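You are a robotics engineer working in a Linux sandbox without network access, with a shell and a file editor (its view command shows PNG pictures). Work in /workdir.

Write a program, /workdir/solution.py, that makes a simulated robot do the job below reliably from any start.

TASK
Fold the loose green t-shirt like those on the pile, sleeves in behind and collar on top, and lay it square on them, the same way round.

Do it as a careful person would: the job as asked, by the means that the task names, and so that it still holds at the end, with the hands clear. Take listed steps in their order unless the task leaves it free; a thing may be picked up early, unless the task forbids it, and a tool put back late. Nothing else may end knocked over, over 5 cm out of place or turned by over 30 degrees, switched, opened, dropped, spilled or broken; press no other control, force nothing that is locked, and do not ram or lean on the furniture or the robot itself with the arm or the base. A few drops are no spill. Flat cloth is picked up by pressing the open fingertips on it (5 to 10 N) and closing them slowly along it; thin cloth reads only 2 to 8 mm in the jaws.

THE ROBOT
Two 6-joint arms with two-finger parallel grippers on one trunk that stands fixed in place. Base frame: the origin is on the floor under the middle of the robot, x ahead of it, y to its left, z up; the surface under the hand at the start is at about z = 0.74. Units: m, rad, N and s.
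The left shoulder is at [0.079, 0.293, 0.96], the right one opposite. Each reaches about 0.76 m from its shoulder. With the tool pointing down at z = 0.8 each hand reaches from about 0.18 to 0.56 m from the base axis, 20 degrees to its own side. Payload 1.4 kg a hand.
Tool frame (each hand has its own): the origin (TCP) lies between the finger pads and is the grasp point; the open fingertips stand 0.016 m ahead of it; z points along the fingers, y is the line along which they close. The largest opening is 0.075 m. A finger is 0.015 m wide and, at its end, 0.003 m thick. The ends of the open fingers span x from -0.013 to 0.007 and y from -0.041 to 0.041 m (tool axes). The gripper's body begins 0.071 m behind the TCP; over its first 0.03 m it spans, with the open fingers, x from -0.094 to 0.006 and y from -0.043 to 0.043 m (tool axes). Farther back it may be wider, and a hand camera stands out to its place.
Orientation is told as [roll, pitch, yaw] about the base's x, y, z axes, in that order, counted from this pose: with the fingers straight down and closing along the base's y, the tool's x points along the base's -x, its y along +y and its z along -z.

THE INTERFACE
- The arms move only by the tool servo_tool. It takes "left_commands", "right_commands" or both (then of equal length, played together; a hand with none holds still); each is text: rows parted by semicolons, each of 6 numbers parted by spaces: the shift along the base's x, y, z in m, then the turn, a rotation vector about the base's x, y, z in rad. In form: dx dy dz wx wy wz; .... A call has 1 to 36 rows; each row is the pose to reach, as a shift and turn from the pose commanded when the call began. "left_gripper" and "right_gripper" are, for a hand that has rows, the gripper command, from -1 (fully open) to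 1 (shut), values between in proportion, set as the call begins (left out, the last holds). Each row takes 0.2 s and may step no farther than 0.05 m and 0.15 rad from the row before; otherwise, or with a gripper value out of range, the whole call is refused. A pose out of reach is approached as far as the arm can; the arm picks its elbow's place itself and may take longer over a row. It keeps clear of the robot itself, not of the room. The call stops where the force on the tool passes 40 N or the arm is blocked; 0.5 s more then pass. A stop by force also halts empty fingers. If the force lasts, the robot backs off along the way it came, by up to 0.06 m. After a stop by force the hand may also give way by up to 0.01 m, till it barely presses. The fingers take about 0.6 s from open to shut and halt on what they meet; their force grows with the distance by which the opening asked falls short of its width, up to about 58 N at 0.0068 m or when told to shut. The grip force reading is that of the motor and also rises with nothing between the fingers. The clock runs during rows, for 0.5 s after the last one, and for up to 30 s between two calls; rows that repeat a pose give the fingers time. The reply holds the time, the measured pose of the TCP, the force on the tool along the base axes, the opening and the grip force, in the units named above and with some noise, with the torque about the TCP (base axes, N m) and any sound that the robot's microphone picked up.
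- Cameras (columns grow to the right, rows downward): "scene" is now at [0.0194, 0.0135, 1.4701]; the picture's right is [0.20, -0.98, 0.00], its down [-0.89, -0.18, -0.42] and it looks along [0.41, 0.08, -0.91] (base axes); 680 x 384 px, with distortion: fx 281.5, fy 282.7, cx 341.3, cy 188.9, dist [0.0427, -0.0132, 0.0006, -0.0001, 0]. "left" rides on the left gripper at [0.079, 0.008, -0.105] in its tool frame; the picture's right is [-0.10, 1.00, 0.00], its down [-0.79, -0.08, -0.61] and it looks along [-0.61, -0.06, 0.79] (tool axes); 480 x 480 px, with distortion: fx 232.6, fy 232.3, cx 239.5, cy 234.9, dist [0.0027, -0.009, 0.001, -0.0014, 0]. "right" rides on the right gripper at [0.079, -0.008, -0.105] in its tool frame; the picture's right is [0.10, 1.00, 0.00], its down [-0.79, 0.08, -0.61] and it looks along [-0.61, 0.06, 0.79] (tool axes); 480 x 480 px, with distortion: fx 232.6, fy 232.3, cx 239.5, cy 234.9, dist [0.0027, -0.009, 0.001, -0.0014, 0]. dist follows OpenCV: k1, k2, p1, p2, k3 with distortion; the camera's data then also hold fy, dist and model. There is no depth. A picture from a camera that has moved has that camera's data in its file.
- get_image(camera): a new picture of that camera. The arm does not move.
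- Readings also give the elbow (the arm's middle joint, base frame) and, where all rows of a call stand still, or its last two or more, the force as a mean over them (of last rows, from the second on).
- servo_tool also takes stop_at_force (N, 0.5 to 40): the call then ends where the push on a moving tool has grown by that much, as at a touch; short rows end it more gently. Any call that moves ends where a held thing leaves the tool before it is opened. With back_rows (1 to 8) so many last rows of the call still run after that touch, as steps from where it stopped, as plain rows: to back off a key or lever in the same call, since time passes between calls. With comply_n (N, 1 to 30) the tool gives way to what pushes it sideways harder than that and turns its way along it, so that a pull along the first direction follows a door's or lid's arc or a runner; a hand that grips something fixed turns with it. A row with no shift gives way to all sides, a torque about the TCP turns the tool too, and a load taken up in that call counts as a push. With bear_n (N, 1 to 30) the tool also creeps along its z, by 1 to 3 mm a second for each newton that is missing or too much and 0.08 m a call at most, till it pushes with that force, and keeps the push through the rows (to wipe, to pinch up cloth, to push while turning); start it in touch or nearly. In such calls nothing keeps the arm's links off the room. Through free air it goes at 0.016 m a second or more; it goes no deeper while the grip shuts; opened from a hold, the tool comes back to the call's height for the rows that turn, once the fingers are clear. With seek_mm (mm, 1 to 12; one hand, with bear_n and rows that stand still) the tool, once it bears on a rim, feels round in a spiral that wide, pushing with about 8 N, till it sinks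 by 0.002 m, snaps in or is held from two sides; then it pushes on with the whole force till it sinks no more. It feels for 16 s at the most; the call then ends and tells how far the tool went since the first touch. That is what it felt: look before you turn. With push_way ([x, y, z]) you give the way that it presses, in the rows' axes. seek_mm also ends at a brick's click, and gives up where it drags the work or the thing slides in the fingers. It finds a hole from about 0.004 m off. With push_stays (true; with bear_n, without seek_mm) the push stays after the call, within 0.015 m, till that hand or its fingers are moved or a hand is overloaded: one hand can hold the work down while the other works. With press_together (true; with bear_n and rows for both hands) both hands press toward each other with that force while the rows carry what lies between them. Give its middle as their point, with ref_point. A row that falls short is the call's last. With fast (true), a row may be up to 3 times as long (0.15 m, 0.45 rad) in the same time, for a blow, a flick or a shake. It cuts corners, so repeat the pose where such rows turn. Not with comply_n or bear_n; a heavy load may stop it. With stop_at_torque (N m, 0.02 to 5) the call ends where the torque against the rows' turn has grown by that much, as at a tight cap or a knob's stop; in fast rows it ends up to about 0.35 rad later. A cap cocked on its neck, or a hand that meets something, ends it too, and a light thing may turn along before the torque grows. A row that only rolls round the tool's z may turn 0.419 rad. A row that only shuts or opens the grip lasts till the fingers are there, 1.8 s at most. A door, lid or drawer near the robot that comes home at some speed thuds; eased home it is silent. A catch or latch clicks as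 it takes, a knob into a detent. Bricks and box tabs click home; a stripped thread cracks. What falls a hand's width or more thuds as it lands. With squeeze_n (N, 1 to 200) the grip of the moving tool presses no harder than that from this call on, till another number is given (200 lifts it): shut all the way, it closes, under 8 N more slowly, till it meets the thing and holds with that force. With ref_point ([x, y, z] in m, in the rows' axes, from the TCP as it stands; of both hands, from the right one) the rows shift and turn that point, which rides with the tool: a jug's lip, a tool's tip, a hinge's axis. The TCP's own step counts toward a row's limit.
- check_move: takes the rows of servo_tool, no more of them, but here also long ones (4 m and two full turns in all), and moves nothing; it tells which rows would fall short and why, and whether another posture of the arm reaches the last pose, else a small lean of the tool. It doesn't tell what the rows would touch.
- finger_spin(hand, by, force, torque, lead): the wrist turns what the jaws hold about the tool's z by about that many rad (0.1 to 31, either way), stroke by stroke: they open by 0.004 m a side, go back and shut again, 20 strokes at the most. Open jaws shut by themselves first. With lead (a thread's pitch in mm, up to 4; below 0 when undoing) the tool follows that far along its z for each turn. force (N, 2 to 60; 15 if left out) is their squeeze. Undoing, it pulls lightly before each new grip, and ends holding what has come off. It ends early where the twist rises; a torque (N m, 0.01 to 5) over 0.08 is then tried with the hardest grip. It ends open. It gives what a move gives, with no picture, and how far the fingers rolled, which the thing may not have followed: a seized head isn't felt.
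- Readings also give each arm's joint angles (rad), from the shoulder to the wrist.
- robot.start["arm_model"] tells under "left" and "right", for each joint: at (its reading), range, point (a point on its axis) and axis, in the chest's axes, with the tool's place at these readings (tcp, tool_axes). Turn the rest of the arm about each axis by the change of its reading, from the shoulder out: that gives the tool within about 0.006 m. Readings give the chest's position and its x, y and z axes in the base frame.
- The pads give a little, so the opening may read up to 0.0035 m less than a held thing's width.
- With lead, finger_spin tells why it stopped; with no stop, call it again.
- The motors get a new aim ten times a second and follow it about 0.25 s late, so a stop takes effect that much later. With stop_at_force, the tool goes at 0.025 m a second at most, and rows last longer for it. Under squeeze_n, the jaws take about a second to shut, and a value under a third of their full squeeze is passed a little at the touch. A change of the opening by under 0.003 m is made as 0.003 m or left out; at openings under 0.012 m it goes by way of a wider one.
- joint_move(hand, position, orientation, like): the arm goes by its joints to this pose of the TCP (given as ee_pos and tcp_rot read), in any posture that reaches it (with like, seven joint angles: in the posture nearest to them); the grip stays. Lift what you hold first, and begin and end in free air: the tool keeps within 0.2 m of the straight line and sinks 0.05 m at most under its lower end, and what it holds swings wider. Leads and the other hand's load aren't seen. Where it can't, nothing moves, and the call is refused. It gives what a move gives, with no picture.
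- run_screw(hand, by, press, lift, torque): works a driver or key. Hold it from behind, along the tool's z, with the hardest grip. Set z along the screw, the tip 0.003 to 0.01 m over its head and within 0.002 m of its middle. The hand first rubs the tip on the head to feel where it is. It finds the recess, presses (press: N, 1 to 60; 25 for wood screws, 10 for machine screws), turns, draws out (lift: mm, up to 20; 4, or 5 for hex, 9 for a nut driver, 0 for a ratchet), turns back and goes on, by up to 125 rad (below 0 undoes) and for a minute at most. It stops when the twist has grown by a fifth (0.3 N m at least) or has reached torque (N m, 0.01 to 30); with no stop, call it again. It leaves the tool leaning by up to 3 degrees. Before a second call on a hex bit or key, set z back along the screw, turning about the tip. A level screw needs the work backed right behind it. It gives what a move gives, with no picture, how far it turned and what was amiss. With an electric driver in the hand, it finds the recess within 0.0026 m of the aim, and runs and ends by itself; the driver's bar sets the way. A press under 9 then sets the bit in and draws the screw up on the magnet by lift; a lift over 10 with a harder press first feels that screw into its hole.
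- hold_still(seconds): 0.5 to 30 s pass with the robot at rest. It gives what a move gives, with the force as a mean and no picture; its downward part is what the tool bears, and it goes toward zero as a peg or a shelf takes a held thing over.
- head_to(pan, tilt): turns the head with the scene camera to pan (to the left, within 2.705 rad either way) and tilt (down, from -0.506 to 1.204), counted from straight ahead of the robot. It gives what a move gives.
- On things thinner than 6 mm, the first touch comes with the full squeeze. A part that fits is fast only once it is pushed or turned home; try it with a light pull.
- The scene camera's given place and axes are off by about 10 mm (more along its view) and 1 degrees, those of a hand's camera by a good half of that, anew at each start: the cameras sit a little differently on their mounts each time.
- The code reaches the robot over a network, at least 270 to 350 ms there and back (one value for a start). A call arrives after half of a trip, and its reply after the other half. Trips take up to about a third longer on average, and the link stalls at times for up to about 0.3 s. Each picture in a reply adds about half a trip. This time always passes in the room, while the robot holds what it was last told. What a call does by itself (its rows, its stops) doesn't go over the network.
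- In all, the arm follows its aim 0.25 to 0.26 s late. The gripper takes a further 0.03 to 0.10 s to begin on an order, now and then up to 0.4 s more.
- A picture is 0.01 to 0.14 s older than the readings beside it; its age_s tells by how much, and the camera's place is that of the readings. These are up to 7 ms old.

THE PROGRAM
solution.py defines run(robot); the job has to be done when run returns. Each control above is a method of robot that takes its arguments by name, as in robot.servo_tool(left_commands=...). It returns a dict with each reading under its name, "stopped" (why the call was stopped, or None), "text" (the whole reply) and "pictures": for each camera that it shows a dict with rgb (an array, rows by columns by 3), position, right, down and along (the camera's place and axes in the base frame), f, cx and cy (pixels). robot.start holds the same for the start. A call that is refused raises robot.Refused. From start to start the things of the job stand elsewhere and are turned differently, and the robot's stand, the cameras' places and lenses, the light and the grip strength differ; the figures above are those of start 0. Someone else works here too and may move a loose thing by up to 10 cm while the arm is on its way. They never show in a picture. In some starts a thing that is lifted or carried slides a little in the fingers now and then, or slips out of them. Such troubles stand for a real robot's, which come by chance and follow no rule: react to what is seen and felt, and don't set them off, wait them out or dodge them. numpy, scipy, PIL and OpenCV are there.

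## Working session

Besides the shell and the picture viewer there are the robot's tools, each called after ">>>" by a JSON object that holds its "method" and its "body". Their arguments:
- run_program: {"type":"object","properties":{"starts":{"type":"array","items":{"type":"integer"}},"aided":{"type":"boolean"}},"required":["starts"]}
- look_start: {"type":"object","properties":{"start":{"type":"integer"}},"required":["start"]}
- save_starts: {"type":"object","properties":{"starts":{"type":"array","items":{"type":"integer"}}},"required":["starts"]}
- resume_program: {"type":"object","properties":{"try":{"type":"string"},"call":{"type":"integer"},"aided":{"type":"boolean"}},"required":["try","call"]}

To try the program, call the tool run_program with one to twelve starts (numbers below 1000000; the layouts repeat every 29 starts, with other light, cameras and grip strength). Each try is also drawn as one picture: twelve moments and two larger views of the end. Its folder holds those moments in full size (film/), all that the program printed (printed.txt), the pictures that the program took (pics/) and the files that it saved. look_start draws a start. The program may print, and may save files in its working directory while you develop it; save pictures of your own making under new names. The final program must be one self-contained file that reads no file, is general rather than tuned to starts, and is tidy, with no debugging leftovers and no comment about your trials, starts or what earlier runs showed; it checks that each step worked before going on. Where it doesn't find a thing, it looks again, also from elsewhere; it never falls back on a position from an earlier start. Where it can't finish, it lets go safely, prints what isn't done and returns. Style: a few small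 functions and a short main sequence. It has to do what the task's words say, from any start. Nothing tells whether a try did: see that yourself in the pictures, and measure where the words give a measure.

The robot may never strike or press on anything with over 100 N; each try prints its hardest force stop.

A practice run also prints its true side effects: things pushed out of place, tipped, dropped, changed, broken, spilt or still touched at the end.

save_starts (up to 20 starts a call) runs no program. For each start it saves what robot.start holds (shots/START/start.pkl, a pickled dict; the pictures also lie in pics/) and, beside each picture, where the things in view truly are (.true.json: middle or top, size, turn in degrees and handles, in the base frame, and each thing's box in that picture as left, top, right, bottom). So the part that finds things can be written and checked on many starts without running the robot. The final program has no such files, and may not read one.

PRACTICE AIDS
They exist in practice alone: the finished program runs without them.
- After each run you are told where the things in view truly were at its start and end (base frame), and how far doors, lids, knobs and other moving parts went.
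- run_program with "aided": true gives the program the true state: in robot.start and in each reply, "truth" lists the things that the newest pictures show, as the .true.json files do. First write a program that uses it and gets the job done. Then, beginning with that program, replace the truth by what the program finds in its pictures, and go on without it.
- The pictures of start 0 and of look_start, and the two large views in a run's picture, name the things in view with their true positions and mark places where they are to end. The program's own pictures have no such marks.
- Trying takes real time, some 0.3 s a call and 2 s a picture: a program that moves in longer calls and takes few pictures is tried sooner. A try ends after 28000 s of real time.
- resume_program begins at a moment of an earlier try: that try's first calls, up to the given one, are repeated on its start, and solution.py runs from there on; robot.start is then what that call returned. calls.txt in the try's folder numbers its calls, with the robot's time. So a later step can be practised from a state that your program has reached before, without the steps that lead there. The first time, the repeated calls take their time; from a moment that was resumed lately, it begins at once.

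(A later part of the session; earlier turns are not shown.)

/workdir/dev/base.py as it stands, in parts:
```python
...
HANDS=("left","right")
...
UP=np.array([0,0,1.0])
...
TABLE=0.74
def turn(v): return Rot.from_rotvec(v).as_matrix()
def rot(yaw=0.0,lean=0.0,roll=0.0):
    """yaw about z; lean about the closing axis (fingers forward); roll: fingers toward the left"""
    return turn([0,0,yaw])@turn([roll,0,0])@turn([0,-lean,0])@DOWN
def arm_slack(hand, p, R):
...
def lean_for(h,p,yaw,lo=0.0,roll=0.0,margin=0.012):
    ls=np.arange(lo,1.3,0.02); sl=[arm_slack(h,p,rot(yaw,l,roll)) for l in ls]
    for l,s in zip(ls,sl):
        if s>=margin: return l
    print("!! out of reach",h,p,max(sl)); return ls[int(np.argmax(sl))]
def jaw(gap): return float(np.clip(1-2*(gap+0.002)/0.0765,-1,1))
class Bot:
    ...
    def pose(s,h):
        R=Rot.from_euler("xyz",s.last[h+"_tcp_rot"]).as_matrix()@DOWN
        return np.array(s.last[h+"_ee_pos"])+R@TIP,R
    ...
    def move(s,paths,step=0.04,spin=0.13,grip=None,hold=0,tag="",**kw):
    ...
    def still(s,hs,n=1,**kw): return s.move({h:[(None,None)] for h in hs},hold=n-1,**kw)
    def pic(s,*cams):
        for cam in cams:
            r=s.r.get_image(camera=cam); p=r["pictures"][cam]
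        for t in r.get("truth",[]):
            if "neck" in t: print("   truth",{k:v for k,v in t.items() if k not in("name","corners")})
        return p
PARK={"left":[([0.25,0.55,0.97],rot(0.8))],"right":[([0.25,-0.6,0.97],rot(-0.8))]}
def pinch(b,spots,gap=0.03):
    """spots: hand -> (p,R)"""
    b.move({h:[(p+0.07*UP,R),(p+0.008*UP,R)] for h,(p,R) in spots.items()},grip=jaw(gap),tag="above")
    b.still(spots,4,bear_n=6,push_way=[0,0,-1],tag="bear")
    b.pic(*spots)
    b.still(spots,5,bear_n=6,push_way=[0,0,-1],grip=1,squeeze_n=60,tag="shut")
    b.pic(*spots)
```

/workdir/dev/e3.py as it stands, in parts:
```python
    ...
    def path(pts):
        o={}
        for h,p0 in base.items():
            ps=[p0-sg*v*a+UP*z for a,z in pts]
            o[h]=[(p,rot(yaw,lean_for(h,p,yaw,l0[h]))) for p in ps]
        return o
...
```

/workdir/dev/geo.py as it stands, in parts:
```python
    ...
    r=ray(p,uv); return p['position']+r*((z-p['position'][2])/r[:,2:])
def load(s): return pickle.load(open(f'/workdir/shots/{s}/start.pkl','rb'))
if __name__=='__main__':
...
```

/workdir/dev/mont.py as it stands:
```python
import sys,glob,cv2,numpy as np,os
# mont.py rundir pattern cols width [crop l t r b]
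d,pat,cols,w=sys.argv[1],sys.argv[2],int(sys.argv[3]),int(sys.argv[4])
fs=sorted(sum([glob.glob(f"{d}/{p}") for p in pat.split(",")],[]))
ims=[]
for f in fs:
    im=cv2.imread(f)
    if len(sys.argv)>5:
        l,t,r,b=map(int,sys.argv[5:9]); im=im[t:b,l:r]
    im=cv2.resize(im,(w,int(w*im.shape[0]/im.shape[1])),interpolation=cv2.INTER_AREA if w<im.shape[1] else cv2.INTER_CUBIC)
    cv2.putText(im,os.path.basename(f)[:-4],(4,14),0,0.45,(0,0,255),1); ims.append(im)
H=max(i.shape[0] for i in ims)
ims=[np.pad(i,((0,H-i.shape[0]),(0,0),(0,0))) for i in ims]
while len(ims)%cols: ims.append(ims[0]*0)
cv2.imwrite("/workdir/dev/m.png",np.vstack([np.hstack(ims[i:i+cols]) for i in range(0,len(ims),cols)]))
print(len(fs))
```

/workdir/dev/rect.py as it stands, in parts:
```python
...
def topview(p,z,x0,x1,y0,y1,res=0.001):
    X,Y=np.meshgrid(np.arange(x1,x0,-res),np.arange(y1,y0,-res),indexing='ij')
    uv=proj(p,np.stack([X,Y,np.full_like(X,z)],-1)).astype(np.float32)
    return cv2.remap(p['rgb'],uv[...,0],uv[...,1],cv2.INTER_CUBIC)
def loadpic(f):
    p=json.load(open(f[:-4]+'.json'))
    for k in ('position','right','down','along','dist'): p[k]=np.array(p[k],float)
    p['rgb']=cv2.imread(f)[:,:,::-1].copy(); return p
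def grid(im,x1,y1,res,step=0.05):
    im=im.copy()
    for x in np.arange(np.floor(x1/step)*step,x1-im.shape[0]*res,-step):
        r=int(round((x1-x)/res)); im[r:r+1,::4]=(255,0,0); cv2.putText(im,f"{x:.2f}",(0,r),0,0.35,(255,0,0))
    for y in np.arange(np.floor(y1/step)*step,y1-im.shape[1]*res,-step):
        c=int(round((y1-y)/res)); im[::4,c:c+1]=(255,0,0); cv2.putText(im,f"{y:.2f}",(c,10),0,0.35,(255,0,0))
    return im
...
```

```bash
cd /workdir; grep -v -E "^(chest|head|.*_(force|wrist|finger|gripper))" runs/007*/printed.txt | head -50
```

```text
[both] t=2.7  | r [ 0.619 -0.061  0.845] e [-23  -4  65] [0 2 0] F [0.6, -0.2, 1.2] gap 0.0751 | l [ 0.234 -0.055  0.841] e [12 24 61] [ 0  0 -1] F [-0.1, 0.6, 0.9] gap 0.0751
      >> left hand out of reach, approached as far as the arm can: row 10 (row 10: the arm would meet the other arm; short by 0.027 m and 0.0 rad)
      >> right hand out of reach, approached as far as the arm can: row 10 (row 10: the arm would meet the other arm; short by 0.025 m and 0.035 rad)
time_s: 2.7
left_ee_pos: [0.234, -0.0551, 0.8568]
left_tcp_rot: [-0.003, 0.0, 0.04]
left_joint angles: [1.018, 0.623, 0.0, 1.499, 1.016, 1.569, 1.058]
left_elbow: [0.1518, 0.1518, 1.1739]
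left hand out of reach, approached as far as the arm can: row 10 (row 10: the arm would meet the other arm; short by 0.027 m and 0.0 rad)
right_ee_pos: [0.6099, -0.0615, 0.8583]
right_tcp_rot: [0.007, -0.597, 0.044]
right_joint angles: [0.445, 1.093, 0.0, 0.71, 0.778, 1.785, 0.337]
right_elbow: [0.2899, -0.191, 1.0812]
right hand out of reach, approached as far as the arm can: row 10 (row 10: the arm would meet the other arm; short by 0.025 m and 0.035 rad)
left joints allow a turn about the tool's z of: [0.0, -0.873]
right joints allow a turn about the tool's z of: [1.745, 0.0]
[right] t=3.7  | r [ 0.618 -0.061  0.841] e [-24  -4  61] [0 3 0] F [-0.9, -1.1, 0.6] gap 0.0751
      >> right hand out of reach, approached as far as the arm can: row 1 (row 1: the arm would meet the other arm; short by 0.034 m and 0.017 rad)
[left] t=5.0  | l [ 0.222 -0.079  0.78 ] e [0 0 0] [0 0 0] F [-1.0, 2.6, 1.7] gap 0.0751
[lift] t=7.3  | r [ 0.625 -0.028  0.858] e [ -17 -138  -72] [-1 14  0] F [3.3, 1.2, 0.8] gap 0.0751 | l [ 0.22  -0.032  0.823] e [  -2 -122 -107] [0 0 0] F [0.6, -0.6, -1.0] gap 0.0751
      >> right hand out of reach, approached as far as the arm can: row 3 (row 3: the arm would meet the other arm; short by 0.019 m and 0.035 rad)
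time_s: 7.3
left_ee_pos: [0.2204, -0.0315, 0.8386]
left_tcp_rot: [-0.004, -0.002, 0.058]
left_joint angles: [1.014, 0.55, 0.0, 1.696, 0.892, 1.571, 1.072]
left_elbow: [0.143, 0.166, 1.1852]
right_ee_pos: [0.6149, -0.0287, 0.8706]
right_tcp_rot: [0.002, -0.656, 0.052]
right_joint angles: [0.503, 1.18, 0.0, 0.515, 0.84, 1.838, 0.365]
right_elbow: [0.2918, -0.173, 1.0609]
right hand out of reach, approached as far as the arm can: row 3 (row 3: the arm would meet the other arm; short by 0.019 m and 0.035 rad)
left joints allow a turn about the tool's z of: [0.0, -0.873]
right joints allow a turn about the tool's z of: [1.571, 0.0]
0.3 every row is in reach
0.35 every row is in reach
0.4 every row is in reach
```

```bash
cd /workdir; cat > dev/e5.py <<'E'
def frame(truth):
    t=[t for t in truth if "neck" in t][0]
    c=np.array(t["own_corners"]); hem=(c[0]+c[1])/2; u=np.array(t["neck"])-hem; u[2]=0; u/=np.linalg.norm(u); hem[2]=TABLE+0.003
    return hem,u,np.cross(UP,u)
def axes(a): return np.array([np.cos(a),np.sin(a),0]),np.array([-np.sin(a),np.cos(a),0])
def slide(b,hem,u,C1,a1):
    C0=hem+0.245*u; a0=np.arctan2(u[1],u[0])
    loc={"left":(0.11,0.19),"right":(-0.20,-0.145)}
    def at(h,s,dz=0):
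        a=a0+(a1-a0)*s; uu,vv=axes(a); p=C0+(C1-C0)*s+loc[h][0]*uu+loc[h][1]*vv+dz*UP
        sd=1 if h=="left" else -1
        yaw=np.arctan2(p[1]-0.3*sd,p[0]-0.06)
        return p,rot(yaw,lean_for(h,p,yaw))
    b.move({h:[at(h,0,0.07),at(h,0,0.006)] for h in HANDS},grip=jaw(0.0),tag="above")
    b.still(HANDS,4,bear_n=4,push_way=[0,0,-1],tag="bear")
    dz={h:b.pose(h)[0][2]-at(h,0)[0][2] for h in HANDS}
    b.move({h:[at(h,s,dz[h]) for s in np.linspace(0,1,13)[1:]] for h in HANDS},step=0.025,bear_n=4,push_way=[0,0,-1],tag="slide")
    b.move({h:[at(h,1,0.06)] for h in HANDS},tag="up")
def side_fold(b,hem,u,v,sg):
    yaw=np.arctan2(u[1],u[0])-np.pi/2; W=0.1075
    base={"left":hem+0.44*u+sg*W*v,"right":hem+0.03*u+sg*W*v}
    l0={h:lean_for(h,p,yaw) for h,p in base.items()}; print("lean",l0)
    pinch(b,{h:(p,rot(yaw,l0[h])) for h,p in base.items()})
def run(robot):
    b=Bot(robot)
    hem,u,v=frame(robot.start["truth"])
    robot.head_to(pan=0.0,tilt=1.05)
    slide(b,hem,u,np.array([0.46,0.14,TABLE+0.003]),np.radians(85))
    b.move(PARK,tag="park")
    b.pic("scene")
E
cat dev/base.py dev/e5.py > solution.py
```

```text
(no output)
```

>>> {"method": "run_program", "body": {"starts": [1,0], "aided": true}}

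```text
start 1: the program ran to its end; ended at 18 s after 7 calls; force stops 0; side effects: none; picture: runs/008_start1/film.png
truly, at the start (base frame, m): green t-shirt middle [0.553, 0.142, 0.742], its own corners (two of the hem, then the upper outer ends) [[0.28, 0.304, 0.742], [0.308, -0.06, 0.743], [0.7, -0.122, 0.743], [0.659, 0.425, 0.743]], the middle of its top edge [0.776, 0.158, 0.742], 100% lying open; folded green t-shirt middle [0.444, -0.317, 0.771], turned -94.0 degrees; folded green t-shirt middle [0.438, -0.311, 0.75], turned -97.0 degrees
truly, at the end (base frame, m): green t-shirt middle [0.455, 0.159, 0.743], its own corners (two of the hem, then the upper outer ends) [[0.249, -0.073, 0.742], [0.601, -0.118, 0.744], [0.739, 0.252, 0.742], [0.22, 0.33, 0.744]], the middle of its top edge [0.475, 0.373, 0.742], 100% lying open; folded green t-shirt middle [0.444, -0.317, 0.771], turned -94.0 degrees; folded green t-shirt middle [0.438, -0.311, 0.75], turned -97.0 degrees
[above] t=4.7  | l [0.635 0.337 0.75 ] e [ 1 -1  1] [0 0 0] F [-6.8, -0.9, 0.6] gap 0.0022 | r [ 0.349 -0.019  0.751] e [-1  0  2] [0 0 0] F [0.0, 0.5, 0.6] gap 0.0011
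[bear] t=6.4  | l [0.635 0.337 0.743] e [ 0  0 -7] [0 0 0] F [-1.1, 1.0, 2.8] gap 0.0022 | r [ 0.349 -0.02   0.744] e [ 0 -1 -6] [0 0 0] F [-2.4, -2.1, 3.0] gap 0.0011
[slide] t=12.2  | l [0.286 0.268 0.741] e [ 6  2 -2] [ 1 -1  0] F [2.9, 0.8, 5.4] gap 0.0022 | r [ 0.585 -0.072  0.741] e [-2  0 -3] [0 1 0] F [-4.8, -1.8, 3.3] gap 0.0011
[up] t=13.5  | l [0.274 0.266 0.8  ] e [-6 -1 -3] [0 1 0] F [0.0, 0.4, -0.4] gap 0.0022 | r [ 0.59  -0.072  0.797] e [ 3  0 -6] [0 0 0] F [-2.0, -0.5, -0.8] gap 0.0011
[park] t=17.8  | l [0.25  0.548 0.972] e [ 0 -2  2] [0 0 0] F [-0.6, -1.2, -1.6] gap 0.0022 | r [ 0.25  -0.599  0.974] e [0 1 4] [-1  0  0] F [-0.9, 2.4, -1.3] gap 0.0011
   truth {'centre': [0.455, 0.159, 0.743], 'top_z': 0.766, 'own_corners': [[0.249, -0.073, 0.742], [0.601, -0.118, 0.744], [0.739, 0.252, 0.742], [0.22, 0.33, 0.744]], 'lies_open': 1.0, 'neck': [0.475, 0.373, 0.742]}

start 0: the program ran to its end; ended at 18 s after 7 calls; force stops 0; side effects: none; picture: runs/008_start0/film.png
truly, at the start (base frame, m): green t-shirt middle [0.451, 0.04, 0.742], its own corners (two of the hem, then the upper outer ends) [[0.183, 0.209, 0.742], [0.201, -0.155, 0.743], [0.591, -0.227, 0.743], [0.564, 0.321, 0.743]], the middle of its top edge [0.675, 0.052, 0.742], 100% lying open; folded green t-shirt middle [0.274, -0.411, 0.771], turned -86.0 degrees; folded green t-shirt middle [0.268, -0.406, 0.75], turned -88.0 degrees
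truly, at the end (base frame, m): green t-shirt middle [0.445, 0.138, 0.743], its own corners (two of the hem, then the upper outer ends) [[0.215, -0.072, 0.742], [0.561, -0.145, 0.742], [0.737, 0.194, 0.742], [0.237, 0.335, 0.742]], the middle of its top edge [0.49, 0.348, 0.742], 100% lying open; folded green t-shirt middle [0.274, -0.411, 0.771], turned -86.0 degrees; folded green t-shirt middle [0.268, -0.406, 0.75], turned -88.0 degrees
[above] t=4.1  | l [0.538 0.235 0.751] e [1 0 2] [0 0 0] F [-5.6, 0.7, 1.0] gap 0.0019 | r [ 0.245 -0.116  0.751] e [0 0 2] [0 0 0] F [-0.9, -0.3, 0.1] gap 0.0011
[bear] t=5.8  | l [0.537 0.235 0.744] e [-1  0 -7] [0 0 0] F [-2.8, 0.3, 0.5] gap 0.0019 | r [ 0.244 -0.116  0.746] e [ 0  0 -5] [0 0 0] F [-0.3, 0.0, 0.5] gap 0.0011
[slide] t=11.5  | l [0.286 0.268 0.741] e [ 5  2 -3] [ 0 -1  0] F [2.7, 1.8, 8.0] gap 0.0019 | r [ 0.587 -0.073  0.737] e [ 0 -1 -9] [0 0 0] F [-6.3, -1.5, 5.0] gap 0.0011
[up] t=12.9  | l [0.274 0.265 0.802] e [-6 -1 -1] [0 1 0] F [0.5, 0.6, -0.6] gap 0.0019 | r [ 0.588 -0.071  0.796] e [ 1  1 -7] [0 0 0] F [1.4, -0.1, -0.8] gap 0.0011
[park] t=17.1  | l [0.25  0.55  0.971] e [0 0 1] [0 0 0] F [-0.9, -2.0, -0.6] gap 0.0019 | r [ 0.25  -0.598  0.975] e [0 2 5] [0 0 0] F [-1.3, 2.3, -0.6] gap 0.0011
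   truth {'centre': [0.445, 0.138, 0.743], 'top_z': 0.766, 'own_corners': [[0.215, -0.072, 0.742], [0.561, -0.145, 0.742], [0.737, 0.194, 0.742], [0.237, 0.335, 0.742]], 'lies_open': 1.0, 'neck': [0.49, 0.348, 0.742]}
```

```bash
cd /workdir; ls runs; python3 dev/mont.py runs '00[89]*/film/0[468]*.png,00[89]*/film/11*.png' 4 400
```

```text
002_start1
004_start1
005_start1
006_start0
007_start0
008_start0
008_start1
8
```

View /workdir/dev/m.png

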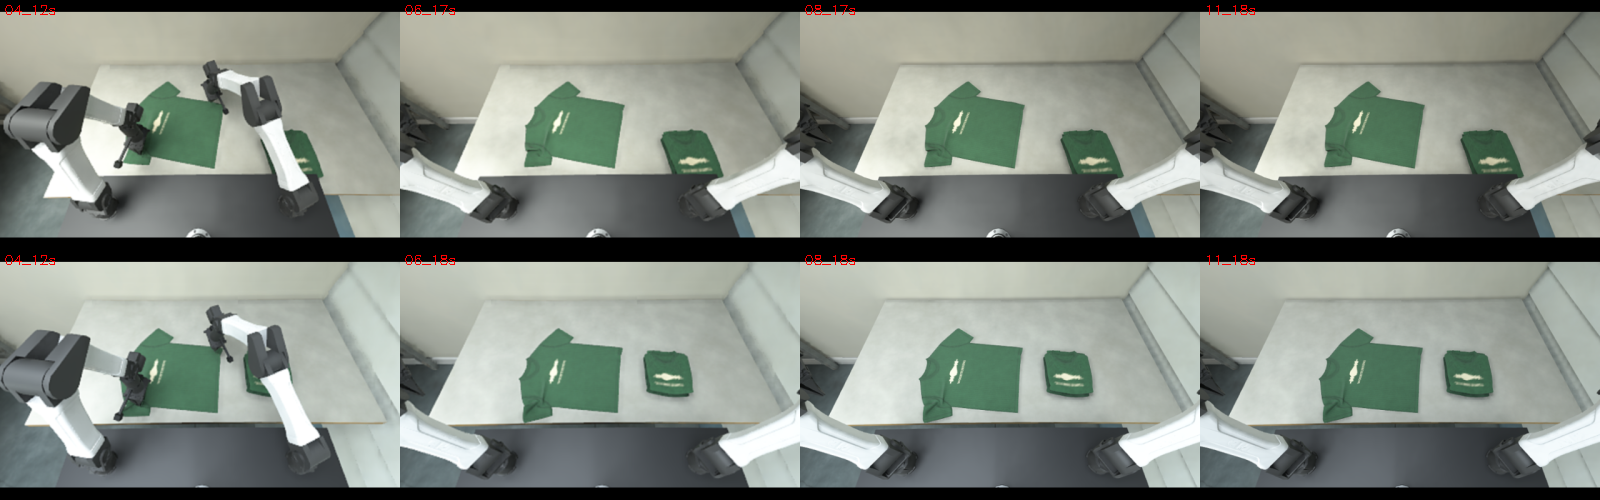

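```bash
cd /workdir; cat > dev/top.py <<'E'
import sys,glob; sys.path.insert(0,'/workdir/dev')
from rect import *
# top.py z x0 x1 y0 y1 res cols files...
z,x0,x1,y0,y1,res=map(float,sys.argv[1:7]); cols=int(sys.argv[7]); ims=[]
for f in sys.argv[8:]:
    im=topview(loadpic(f),z,x0,x1,y0,y1,res)
    im=(255*(im/255.)**0.8).astype(np.uint8)
    im=grid(im,x1,y1,res,0.1); cv2.putText(im,f.split('/')[-3][-14:]+' '+f.split('/')[-1][:5],(30,im.shape[0]-6),0,0.45,(0,0,255)); ims.append(im)
while len(ims)%cols: ims.append(ims[0]*0)
cv2.imwrite("/workdir/dev/m.png",np.vstack([np.hstack(ims[i:i+cols]) for i in range(0,len(ims),cols)])[:,:,::-1])
E
python3 dev/top.py 0.742 0.12 0.8 -0.2 0.48 0.0013 2 runs/008*/pics/00[1-9]_scene.png
```

```text
Traceback (most recent call last):
  File "/workdir/dev/top.py", line 6, in <module>
    im=topview(loadpic(f),z,x0,x1,y0,y1,res)
               ~~~~~~~^^^
  File "/workdir/dev/rect.py", line 12, in loadpic
    p=json.load(open(f[:-4]+'.json'))
                ~~~~^^^^^^^^^^^^^^^^
FileNotFoundError: [Errno 2] No such file or directory: 'runs/008*/pics/00[1-9]_scene.json'
```

View /workdir/dev/m.png

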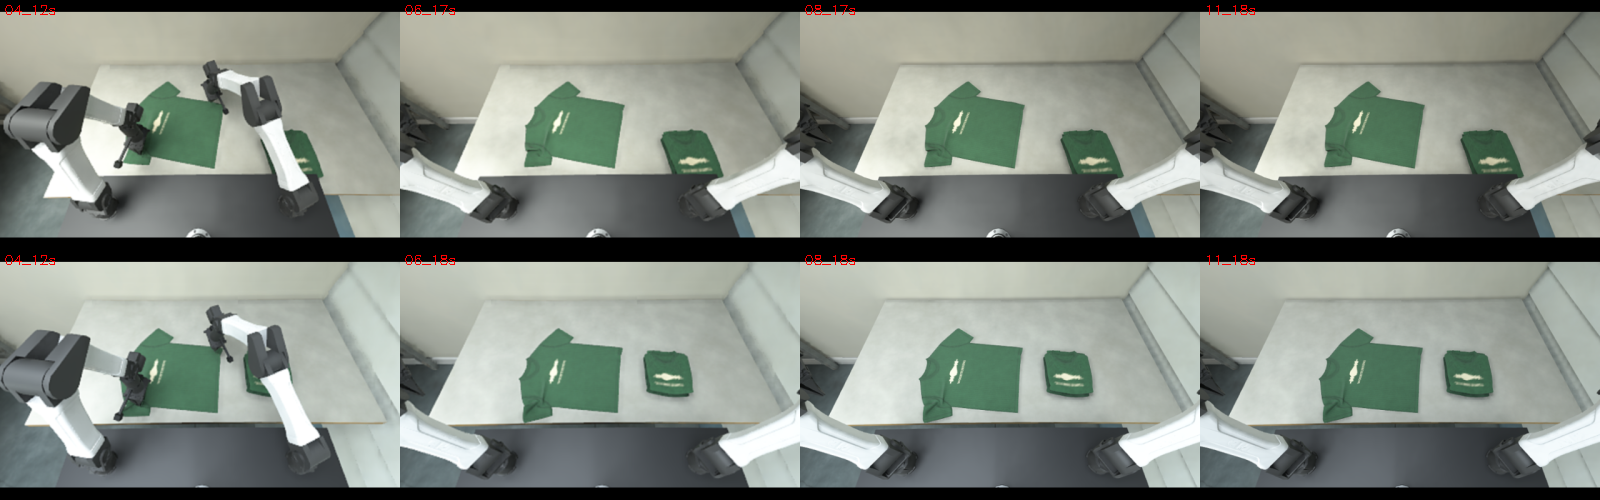

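```bash
cd /workdir; rm dev/m.png; ls runs/008_start0/pics; python3 dev/top.py 0.742 0.12 0.8 -0.2 0.48 0.0013 2 $(ls runs/008*/pics/*_scene.png | grep -v 000_)
```

```text
000_left.json
000_left.png
000_right.json
000_right.png
000_scene.json
000_scene.png
010_scene.json
010_scene.png
```

View /workdir/dev/m.png

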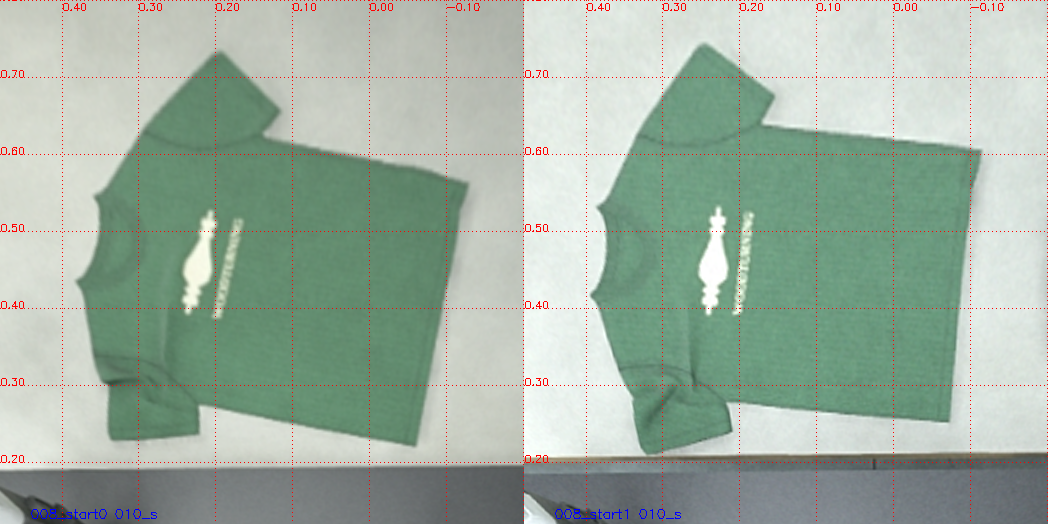

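```bash
cd /workdir; cat >> dev/base.py <<'E'
def frame(truth):
    t=[t for t in truth if "neck" in t][0]
    c=np.array(t["own_corners"]); hem=(c[0]+c[1])/2; u=np.array(t["neck"])-hem; u[2]=0; u/=np.linalg.norm(u); hem[2]=TABLE+0.003
    return hem,u,np.cross(UP,u)
def axes(a): return np.array([np.cos(a),np.sin(a),0]),np.array([-np.sin(a),np.cos(a),0])
def eased(h,p,R,margin=0.012):
    out=p-[0.06,0.3 if h=="left" else -0.3,0]; ax=np.cross(out,UP); ax/=np.linalg.norm(ax)
    for a in np.arange(0,1.4,0.02):
        if arm_slack(h,p,turn(ax*a)@R)>=margin: return p,turn(ax*a)@R
    print("!! out of reach",h,p); return p,R
E
cat > dev/e6.py <<'E'
def side_fold(b,hem,u,v,sg,drag):
    a=np.arctan2(u[1],u[0]); W=0.1075
    base={"left":hem+0.44*u+sg*W*v,"right":hem+0.03*u+sg*W*v}
    yaw={"left":a-np.pi,"right":a}
    R={h:rot(yaw[h],lean_for(h,p,yaw[h],margin=0.008)) for h,p in base.items()}
    pinch(b,{h:(p,R[h]) for h,p in base.items()})
    def path(pts): return {h:[eased(h,p0-sg*v*(a-drag)+UP*z,R[h]) for a,z in pts] for h,p0 in base.items()}
    b.move(path([(0.012+drag,0.02),(0.07+drag/2,0.11),(0.17,0.19)]),step=0.025,hold=2,tag="lift")
    b.pic("left","right","scene")
    b.move(path([(0.15,0.15),(0.07,0.08)]),step=0.02,tag="lay")
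    b.pic("left","right")
    b.move(path([(0.02,0.035),(0.0,0.012)]),step=0.015,tag="lay")
    b.still(base,2,grip=jaw(0.025),tag="open")
    b.move(path([(0.0,0.10)]),tag="up")
    b.pic("left","right")
    return hem+sg*v*drag
SIDE={"left":[([0.3,0.52,0.92],rot(-1.2))],"right":[([0.3,-0.3,0.92],rot(1.2))]}
def run(robot):
    b=Bot(robot)
    hem,u,v=frame(robot.start["truth"])
    b.move(SIDE)
    hem=side_fold(b,hem,u,v,1,0.05)
    b.move(SIDE,tag="park")
    b.pic("scene")
    side_fold(b,hem,u,v,-1,0)
    b.move(SIDE,tag="park")
    b.pic("scene")
E
cat dev/base.py dev/e6.py > solution.py
```

```text
(no output)
```

>>> {"method": "resume_program", "body": {"try": "runs/008_start1", "call": 7, "aided": true}}

```text
start 1: the program ran to its end; ended at 84 s after 43 calls; force stops 0; side effects: none; picture: runs/009_start1/film.png
truly, at the start (base frame, m): green t-shirt middle [0.553, 0.142, 0.742], its own corners (two of the hem, then the upper outer ends) [[0.28, 0.304, 0.742], [0.308, -0.06, 0.743], [0.7, -0.122, 0.743], [0.659, 0.425, 0.743]], the middle of its top edge [0.776, 0.158, 0.742], 100% lying open; folded green t-shirt middle [0.444, -0.317, 0.771], turned -94.0 degrees; folded green t-shirt middle [0.438, -0.311, 0.75], turned -97.0 degrees
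truly, at the end (base frame, m): green t-shirt middle [0.419, 0.098, 0.749], its own corners (two of the hem, then the upper outer ends) [[0.291, -0.093, 0.742], [0.425, -0.111, 0.742], [0.613, 0.096, 0.742], [0.22, 0.174, 0.741]], the middle of its top edge [0.472, 0.31, 0.742], 60% lying open; folded green t-shirt middle [0.444, -0.317, 0.771], turned -94.0 degrees; folded green t-shirt middle [0.438, -0.311, 0.75], turned -97.0 degrees
 0.318, 0.742]}
[shut] t=65.5  | l [0.528 0.336 0.739] e [ 0  1 -2] [1 0 0] F [0.8, -1.3, 7.2] gap 0.0007 | r [ 0.486 -0.073  0.741] e [ 0 -1 -1] [-1  0  0] F [1.6, 2.4, 8.3] gap 0.0026
   truth {'centre': [0.449, 0.112, 0.746], 'top_z': 0.772, 'own_corners': [[0.295, -0.091, 0.742], [0.526, -0.132, 0.753], [0.718, 0.218, 0.742], [0.22, 0.174, 0.741]], 'lies_open': 0.77, 'neck': [0.469, 0.318, 0.742]}
[lift] t=68.4 stopped in row 4 (left hand): the held thing left the tool; the commanded pose is now the measured one | l [0.503 0.338 0.78 ] e [ 143  -16 -153] [0 0 0] F [0.3, 0.2, -0.3] gap 0.0004 | r [ 0.461 -0.068  0.778] e [ 145  -14 -155] [0 0 0] F [1.1, -0.3, -0.5] gap 0.0022
      >> stopped in row 4 (left hand): the held thing left the tool; the commanded pose is now the measured one
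   truth {'centre': [0.447, 0.11, 0.747], 'top_z': 0.789, 'own_corners': [[0.295, -0.091, 0.742], [0.495, -0.124, 0.758], [0.717, 0.203, 0.742], [0.22, 0.174, 0.741]], 'lies_open': 0.75, 'neck': [0.467, 0.318, 0.742]}
[lay] t=73.7  | l [0.458 0.344 0.825] e [-1  1  2] [0 0 0] F [-1.9, -0.8, -0.4] gap 0.0004 | r [ 0.413 -0.065  0.824] e [-3 -1  1] [0 0 0] F [-3.7, -2.9, -0.4] gap 0.0022
   truth {'centre': [0.414, 0.099, 0.752], 'top_z': 0.834, 'own_corners': [[0.29, -0.092, 0.743], [0.397, -0.112, 0.768], [0.613, 0.096, 0.742], [0.22, 0.174, 0.741]], 'lies_open': 0.56, 'neck': [0.472, 0.31, 0.742]}
[lay] t=77.2  | l [0.53  0.335 0.755] e [ 2 -1  0] [0 0 0] F [-3.8, 0.2, 0.5] gap 0.0004 | r [ 0.487 -0.071  0.755] e [2 1 0] [0 0 0] F [-4.4, -2.7, 0.5] gap 0.0022
[open] t=78.6  | l [0.53  0.335 0.754] e [ 0  0 -1] [0 0 0] F [0.9, -0.2, 0.1] gap 0.0263 | r [ 0.487 -0.071  0.755] e [0 0 0] [0 0 0] F [0.3, 0.0, 0.7] gap 0.0263
[up] t=80.2  | l [0.528 0.337 0.841] e [-1  1 -2] [0 0 0] F [1.7, 0.4, -1.2] gap 0.0263 | r [ 0.486 -0.072  0.841] e [ 1 -1 -2] [0 0 0] F [4.8, 3.8, 0.3] gap 0.0263
   truth {'centre': [0.419, 0.098, 0.749], 'top_z': 0.791, 'own_corners': [[0.291, -0.093, 0.742], [0.425, -0.111, 0.742], [0.613, 0.096, 0.742], [0.22, 0.174, 0.741]], 'lies_open': 0.6, 'neck': [0.472, 0.31, 0.742]}
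[park] t=83.7  | l [0.302 0.52  0.922] e [2 0 2] [0 0 0] F [2.5, 1.3, 0.6] gap 0.0263 | r [ 0.301 -0.301  0.92 ] e [ 1 -1  0] [ 0 -1  0] F [1.4, 0.7, 0.7] gap 0.0263
   truth {'centre': [0.419, 0.098, 0.749], 'top_z': 0.791, 'own_corners': [[0.291, -0.093, 0.742], [0.425, -0.111, 0.742], [0.613, 0.096, 0.742], [0.22, 0.174, 0.741]], 'lies_open': 0.6, 'neck': [0.472, 0.31, 0.742]}
```

```bash
cd /workdir; d=$(ls -d runs/* | tail -1); echo $d; ls $d/pics | grep png | tr '\n' ' '; head -20 $d/printed.txt | cut -c1-220; rm dev/m.png; python3 dev/mont.py $d 'pics/0[1-9]*_left.png,pics/0[1-9]*_right.png' 7 224
```

```text
runs/009_start1
011_scene.png 016_left.png 017_right.png 020_left.png 021_right.png 023_left.png 024_right.png 026_scene.png 028_left.png 029_right.png 034_left.png 035_right.png 038_scene.png 041_left.png 043_right.png 046_left.png 047_right.png 049_left.png 050_right.png 051_scene.png 053_left.png 054_right.png 059_left.png 060_right.png 063_scene.png [] t=22.6  | l [0.3  0.52 0.92] e [0 0 0] [0 0 1] F [1.5, -0.2, 0.2] gap 0.0022 | r [ 0.299 -0.3    0.919] e [-1  0 -1] [0 0 0] F [-3.1, -0.2, -0.6] gap 0.0011
[above] t=25.2  | l [0.365 0.353 0.752] e [ 0 -1  1] [0 0 0] F [0.1, -0.5, 0.9] gap 0.0314 | r [ 0.323 -0.054  0.752] e [2 0 1] [0 0 0] F [0.2, 0.0, 2.1] gap 0.0311
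[bear] t=26.8  | l [0.365 0.353 0.743] e [  0   0 -10] [0 0 0] F [-0.1, -0.2, 0.5] gap 0.0314 | r [ 0.322 -0.054  0.743] e [-1  0 -9] [0 0 0] F [-0.7, 1.8, 7.3] gap 0.0311
   truth {'centre': [0.455, 0.159, 0.743], 'top_z': 0.766, 'own_corners': [[0.249, -0.072, 0.742], [0.601, -0.118, 0.744], [0.739, 0.252, 0.742], [0.22, 0.33, 0.744]], 'lies_open': 1.0, 'neck': [0.475, 0.373, 0.742]}
[shut] t=34.4  | l [0.365 0.353 0.739] e [ 0  0 -4] [0 0 0] F [-2.8, -1.1, 7.0] gap 0.0 | r [ 0.322 -0.055  0.743] e [ 0 -1 -1] [-1  0  0] F [-0.7, 0.4, 7.3] gap 0.0041
   truth {'centre': [0.453, 0.157, 0.743], 'top_z': 0.766, 'own_corners': [[0.265, -0.075, 0.742], [0.594, -0.123, 0.743], [0.738, 0.247, 0.742], [0.22, 0.329, 0.744]], 'lies_open': 0.99, 'neck': [0.476, 0.373, 0.742]}
[lift] t=38.9  | l [0.484 0.341 0.933] e [0 0 0] [ 0 -1  0] F [-3.3, 0.6, -0.8] gap 0.0 | r [ 0.441 -0.066  0.93 ] e [ 1  1 -3] [0 0 0] F [-0.4, -0.1, 0.1] gap 0.0041
   truth {'centre': [0.484, 0.117, 0.773], 'top_z': 0.942, 'own_corners': [[0.437, -0.097, 0.881], [0.594, -0.124, 0.742], [0.733, 0.251, 0.742], [0.227, 0.163, 0.742]], 'lies_open': 0.76, 'neck': [0.458, 0.324, 0.742]}
[lay] t=43.1  | l [0.384 0.351 0.822] e [-1 -1 -1] [0 0 0] F [1.8, -0.3, -0.6] gap 0.0 | r [ 0.342 -0.058  0.822] e [ 1 -1 -1] [0 0 0] F [2.8, 1.8, -0.7] gap 0.0041
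   truth {'centre': [0.471, 0.116, 0.75], 'top_z': 0.832, 'own_corners': [[0.344, -0.094, 0.775], [0.592, -0.124, 0.743], [0.732, 0.251, 0.742], [0.227, 0.163, 0.742]], 'lies_open': 0.8, 'neck': [0.458, 0.324, 0.742]}
[lay] t=46.5  | l [0.315 0.359 0.756] e [0 0 1] [0 0 0] F [0.2, -0.4, 0.6] gap 0.0 | r [ 0.273 -0.047  0.757] e [1 2 2] [0 0 0] F [-0.1, -0.2, 1.3] gap 0.0041
[open] t=48.0  | l [0.315 0.359 0.754] e [-1  0 -2] [0 0 0] F [0.2, -0.7, -0.8] gap 0.0259 | r [ 0.272 -0.047  0.757] e [-1  0  0] [0 0 0] F [-0.5, -0.5, 0.9] gap 0.0263
[up] t=49.4  | l [0.316 0.359 0.843] e [1 1 0] [0 0 0] F [-0.4, -0.9, -0.6] gap 0.0259 | r [ 0.27  -0.051  0.84 ] e [-1 -2 -3] [0 0 0] F [0.6, -0.1, 0.0] gap 0.0263
   truth {'centre': [0.447, 0.112, 0.746], 'top_z': 0.773, 'own_corners': [[0.295, -0.09, 0.742], [0.538, -0.136, 0.742], [0.719, 0.217, 0.742], [0.222, 0.166, 0.741]], 'lies_open': 0.78, 'neck': [0.459, 0.318, 0.742]}
[park] t=52.9  | l [0.3   0.521 0.922] e [0 1 2] [0 0 0] F [0.8, 0.9, -0.4] gap 0.0259 | r [ 0.299 -0.299  0.922] e [-1  1  2] [0 0 0] F [-1.5, -0.5, -0.9] gap 0.0263
   truth {'centre': [0.447, 0.112, 0.746], 'top_z': 0.773, 'own_corners': [[0.295, -0.09, 0.742], [0.538, -0.136, 0.742], [0.719, 0.217, 0.742], [0.222, 0.166, 0.741]], 'lies_open': 0.78, 'neck': [0.459, 0.318, 0.742]}
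[above] t=56.2  | l [0.529 0.335 0.753] e [ 0 -1  2] [0 0 0] F [-2.5, -0.6, 0.7] gap 0.0311 | r [ 0.486 -0.072  0.754] e [1 0 3] [0 0 0] F [-0.7, -1.0, 1.1] gap 0.0311
[bear] t=57.9  | l [0.528 0.335 0.741] e [ -1   0 -11] [0 0 0] F [-0.2, -0.6, 0.9] gap 0.0311 | r [ 0.486 -0.071  0.743] e [ -1   1 -11] [0 0 0] F [-2.6, -1.7, 3.2] gap 0.0311
   truth {'centre': [0.447, 0.112, 0.746], 'top_z': 0.773, 'own_corners': [[0.295, -0.09, 0.742], [0.538, -0.136, 0.742], [0.719, 0.217, 0.742], [0.222, 0.166, 0.741]], 'lies_open': 0.78, 'neck': [0.459, 0.318, 0.742]}
[shut] t=65.5  | l [0.528 0.336 0.739] e [ 0  1 -2] [1 0 0] F [0.8, -1.3, 7.2] gap 0.0007 | r [ 0.486 -0.073  0.741] e [ 0 -1 -1] [-1  0  0] F [1.6, 2.4, 8.3] gap 0.0026
20
```

View /workdir/dev/m.png

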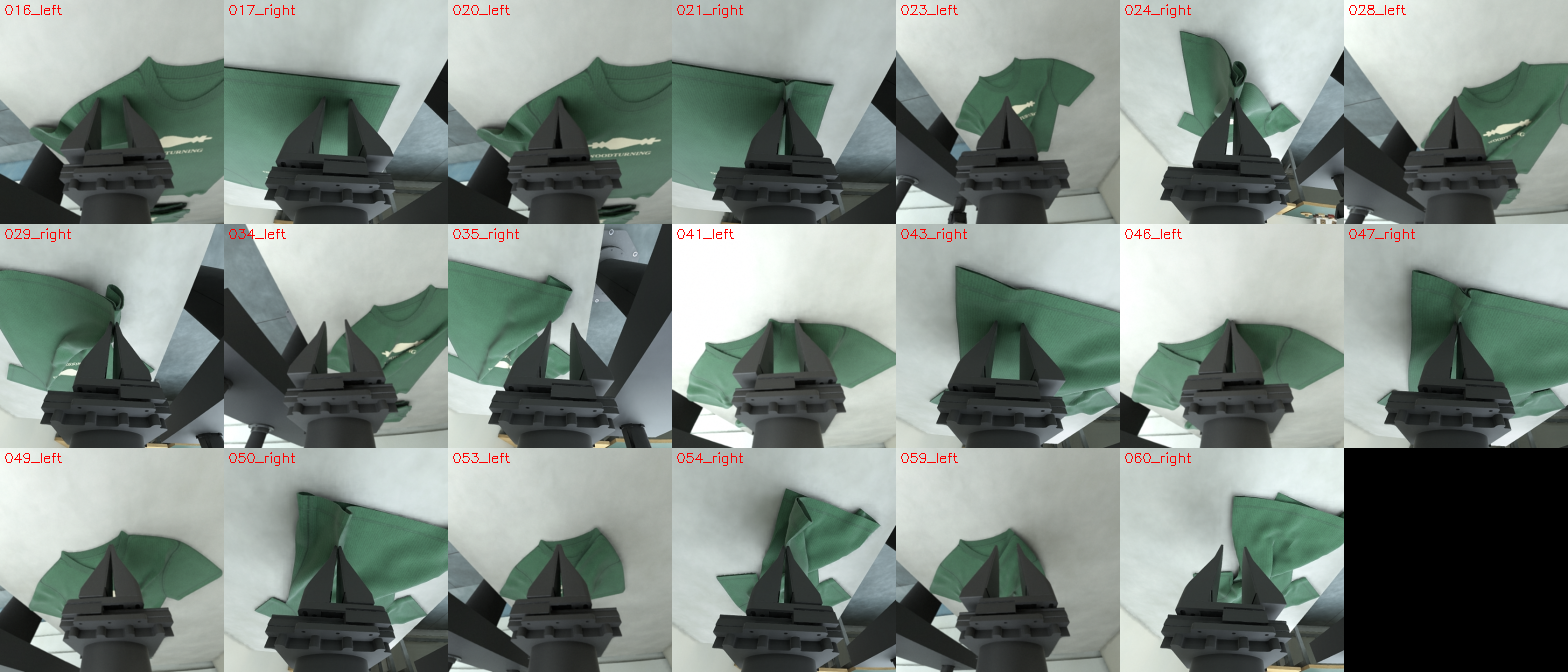

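```bash
cd /workdir; python3 - <<'E'
import pickle
ids={tuple(pickle.load(open(f'shots/{s}/start.pkl','rb'))['left_ee_pos']):s for s in range(29)}
s=open('dev/base.py').read()
a=s.index("def pinch(b"); e=s.index("def frame(truth)")
s=s[:a]+'''def which(robot): return IDS.get(tuple(robot.start["left_ee_pos"]),-1)
IDS=%r
class Abort(Exception): pass
def press(b,hs,force):
    for k in range(3):
        z={h:b.pose(h)[0][2] for h in hs}
        r=b.still(hs,6 if k==0 else 2,bear_n=force,push_way=[0,0,-1],tag="bear")
        if all(r[h+"_force"][2]>0.6*force for h in hs): return
def pinch(b,spots,gap=0.045,force=8,steps=(),need=0.0034):
    """spots: hand -> (p,R)"""
    todo=dict(spots)
    for k in range(3):
        b.move({h:[(p+(0.05 if k==0 else 0.02)*UP,R),(p+0.006*UP,R)] for h,(p,R) in todo.items()},grip=jaw(gap+0.012*k),tag="above")
        press(b,list(todo),force)
        for g in steps: b.still(todo,1,bear_n=force,push_way=[0,0,-1],grip=jaw(g),tag="close")
        r=b.still(todo,1,bear_n=force,push_way=[0,0,-1],grip=1,tag="shut")
        todo={h:s for h,s in todo.items() if r[h+"_finger_gap"]<need}
        if not todo: return
        b.pic(*todo)
    raise Abort
def slide(b,hem,u,C1,a1):
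    C0=hem+0.245*u; a0=np.arctan2(u[1],u[0])
    loc={"left":(0.11,0.225),"right":(-0.21,-0.15)}
    def at(h,s,dz=0):
        a=a0+(a1-a0)*s; uu,vv=axes(a); p=C0+(C1-C0)*s+loc[h][0]*uu+loc[h][1]*vv+dz*UP
        return eased(h,p,rot(a))
    b.move({h:[at(h,0,0.07),at(h,0,0.006)] for h in HANDS},grip=jaw(0.0),tag="above")
    press(b,HANDS,4)
    dz={h:b.pose(h)[0][2]-at(h,0)[0][2] for h in HANDS}
    b.move({h:[at(h,s,dz[h]) for s in np.linspace(0,1,13)[1:]] for h in HANDS},step=0.03,spin=0.14,bear_n=4,push_way=[0,0,-1],tag="slide")
    b.move({h:[at(h,1,0.06)] for h in HANDS},tag="up")
'''%ids+s[e:]
s=s.replace("""            if "neck" in t: print(""","""            if "neck" in t: s.truth=r["truth"]; print(""")
open('dev/base.py','w').write(s)
E
cat > dev/e7.py <<'E'
def side_fold(b,hem,u,v,sg,drag,V):
    a=np.arctan2(u[1],u[0]); W=0.1075; ridge=V["gap"]/2
    base={"left":hem+0.435*u+sg*W*v,"right":hem+0.03*u+sg*W*v}
    R={h:rot(a,lean_for(h,p,a,margin=0.006) if h=="right" else 0) for h,p in base.items()}
    pinch(b,{h:(p,R[h]) for h,p in base.items()},**V)
    def path(pts): return {h:[eased(h,p0-sg*v*(a-drag)+UP*z,R[h],0.006) for a,z in pts] for h,p0 in base.items()}
    H=0.208-ridge
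    r=b.move(path([(ridge+drag,0.025),(0.08+drag/2,0.11),(0.18,H)]),step=0.03,hold=1,tag="lift")
    b.pic("right","scene")
    if r["stopped"]: raise Abort
    b.move(path([(0.165,H-0.035),(0.085,0.08),(ridge+0.02,0.03),(ridge-0.005,0.012)]),step=0.02,tag="lay")
    b.still(base,1,grip=jaw(0.025),tag="open")
    return hem+sg*v*drag
def park(b):
    a=np.radians(85)
    b.move({"left":[(b.pose("left")[0]+0.07*UP,None),([0.3,0.56,0.88],rot(a))],"right":[(b.pose("right")[0]+0.07*UP,None),([0.3,-0.3,0.88],rot(a))]},step=0.048,tag="park")
    b.pic("scene")
VAR={0:dict(gap=0.03,force=9),1:dict(gap=0.045,force=6),2:dict(gap=0.045,force=9),3:dict(gap=0.06,force=6),4:dict(gap=0.06,force=9),5:dict(gap=0.045,force=8,steps=(0.03,0.015))}
def run(robot):
    b=Bot(robot); V=VAR[which(robot)]; print(V)
    hem,u,v=frame(robot.start["truth"])
    robot.head_to(pan=0.1,tilt=1.05)
    slide(b,hem,u,np.array([0.47,0.14,TABLE+0.003]),np.radians(86))
    park(b)
    try:
        hem,u,v=frame(b.truth)
        hem=side_fold(b,hem,u,v,1,0.06,V)
        park(b)
        hem,u,v=hem,u,v
        side_fold(b,hem,u,v,-1,0,V)
        park(b)
    except Abort: print("ABORT")
E
cat dev/base.py dev/e7.py > solution.py; python3 -c "import solution"
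```

```text
(no output)
```

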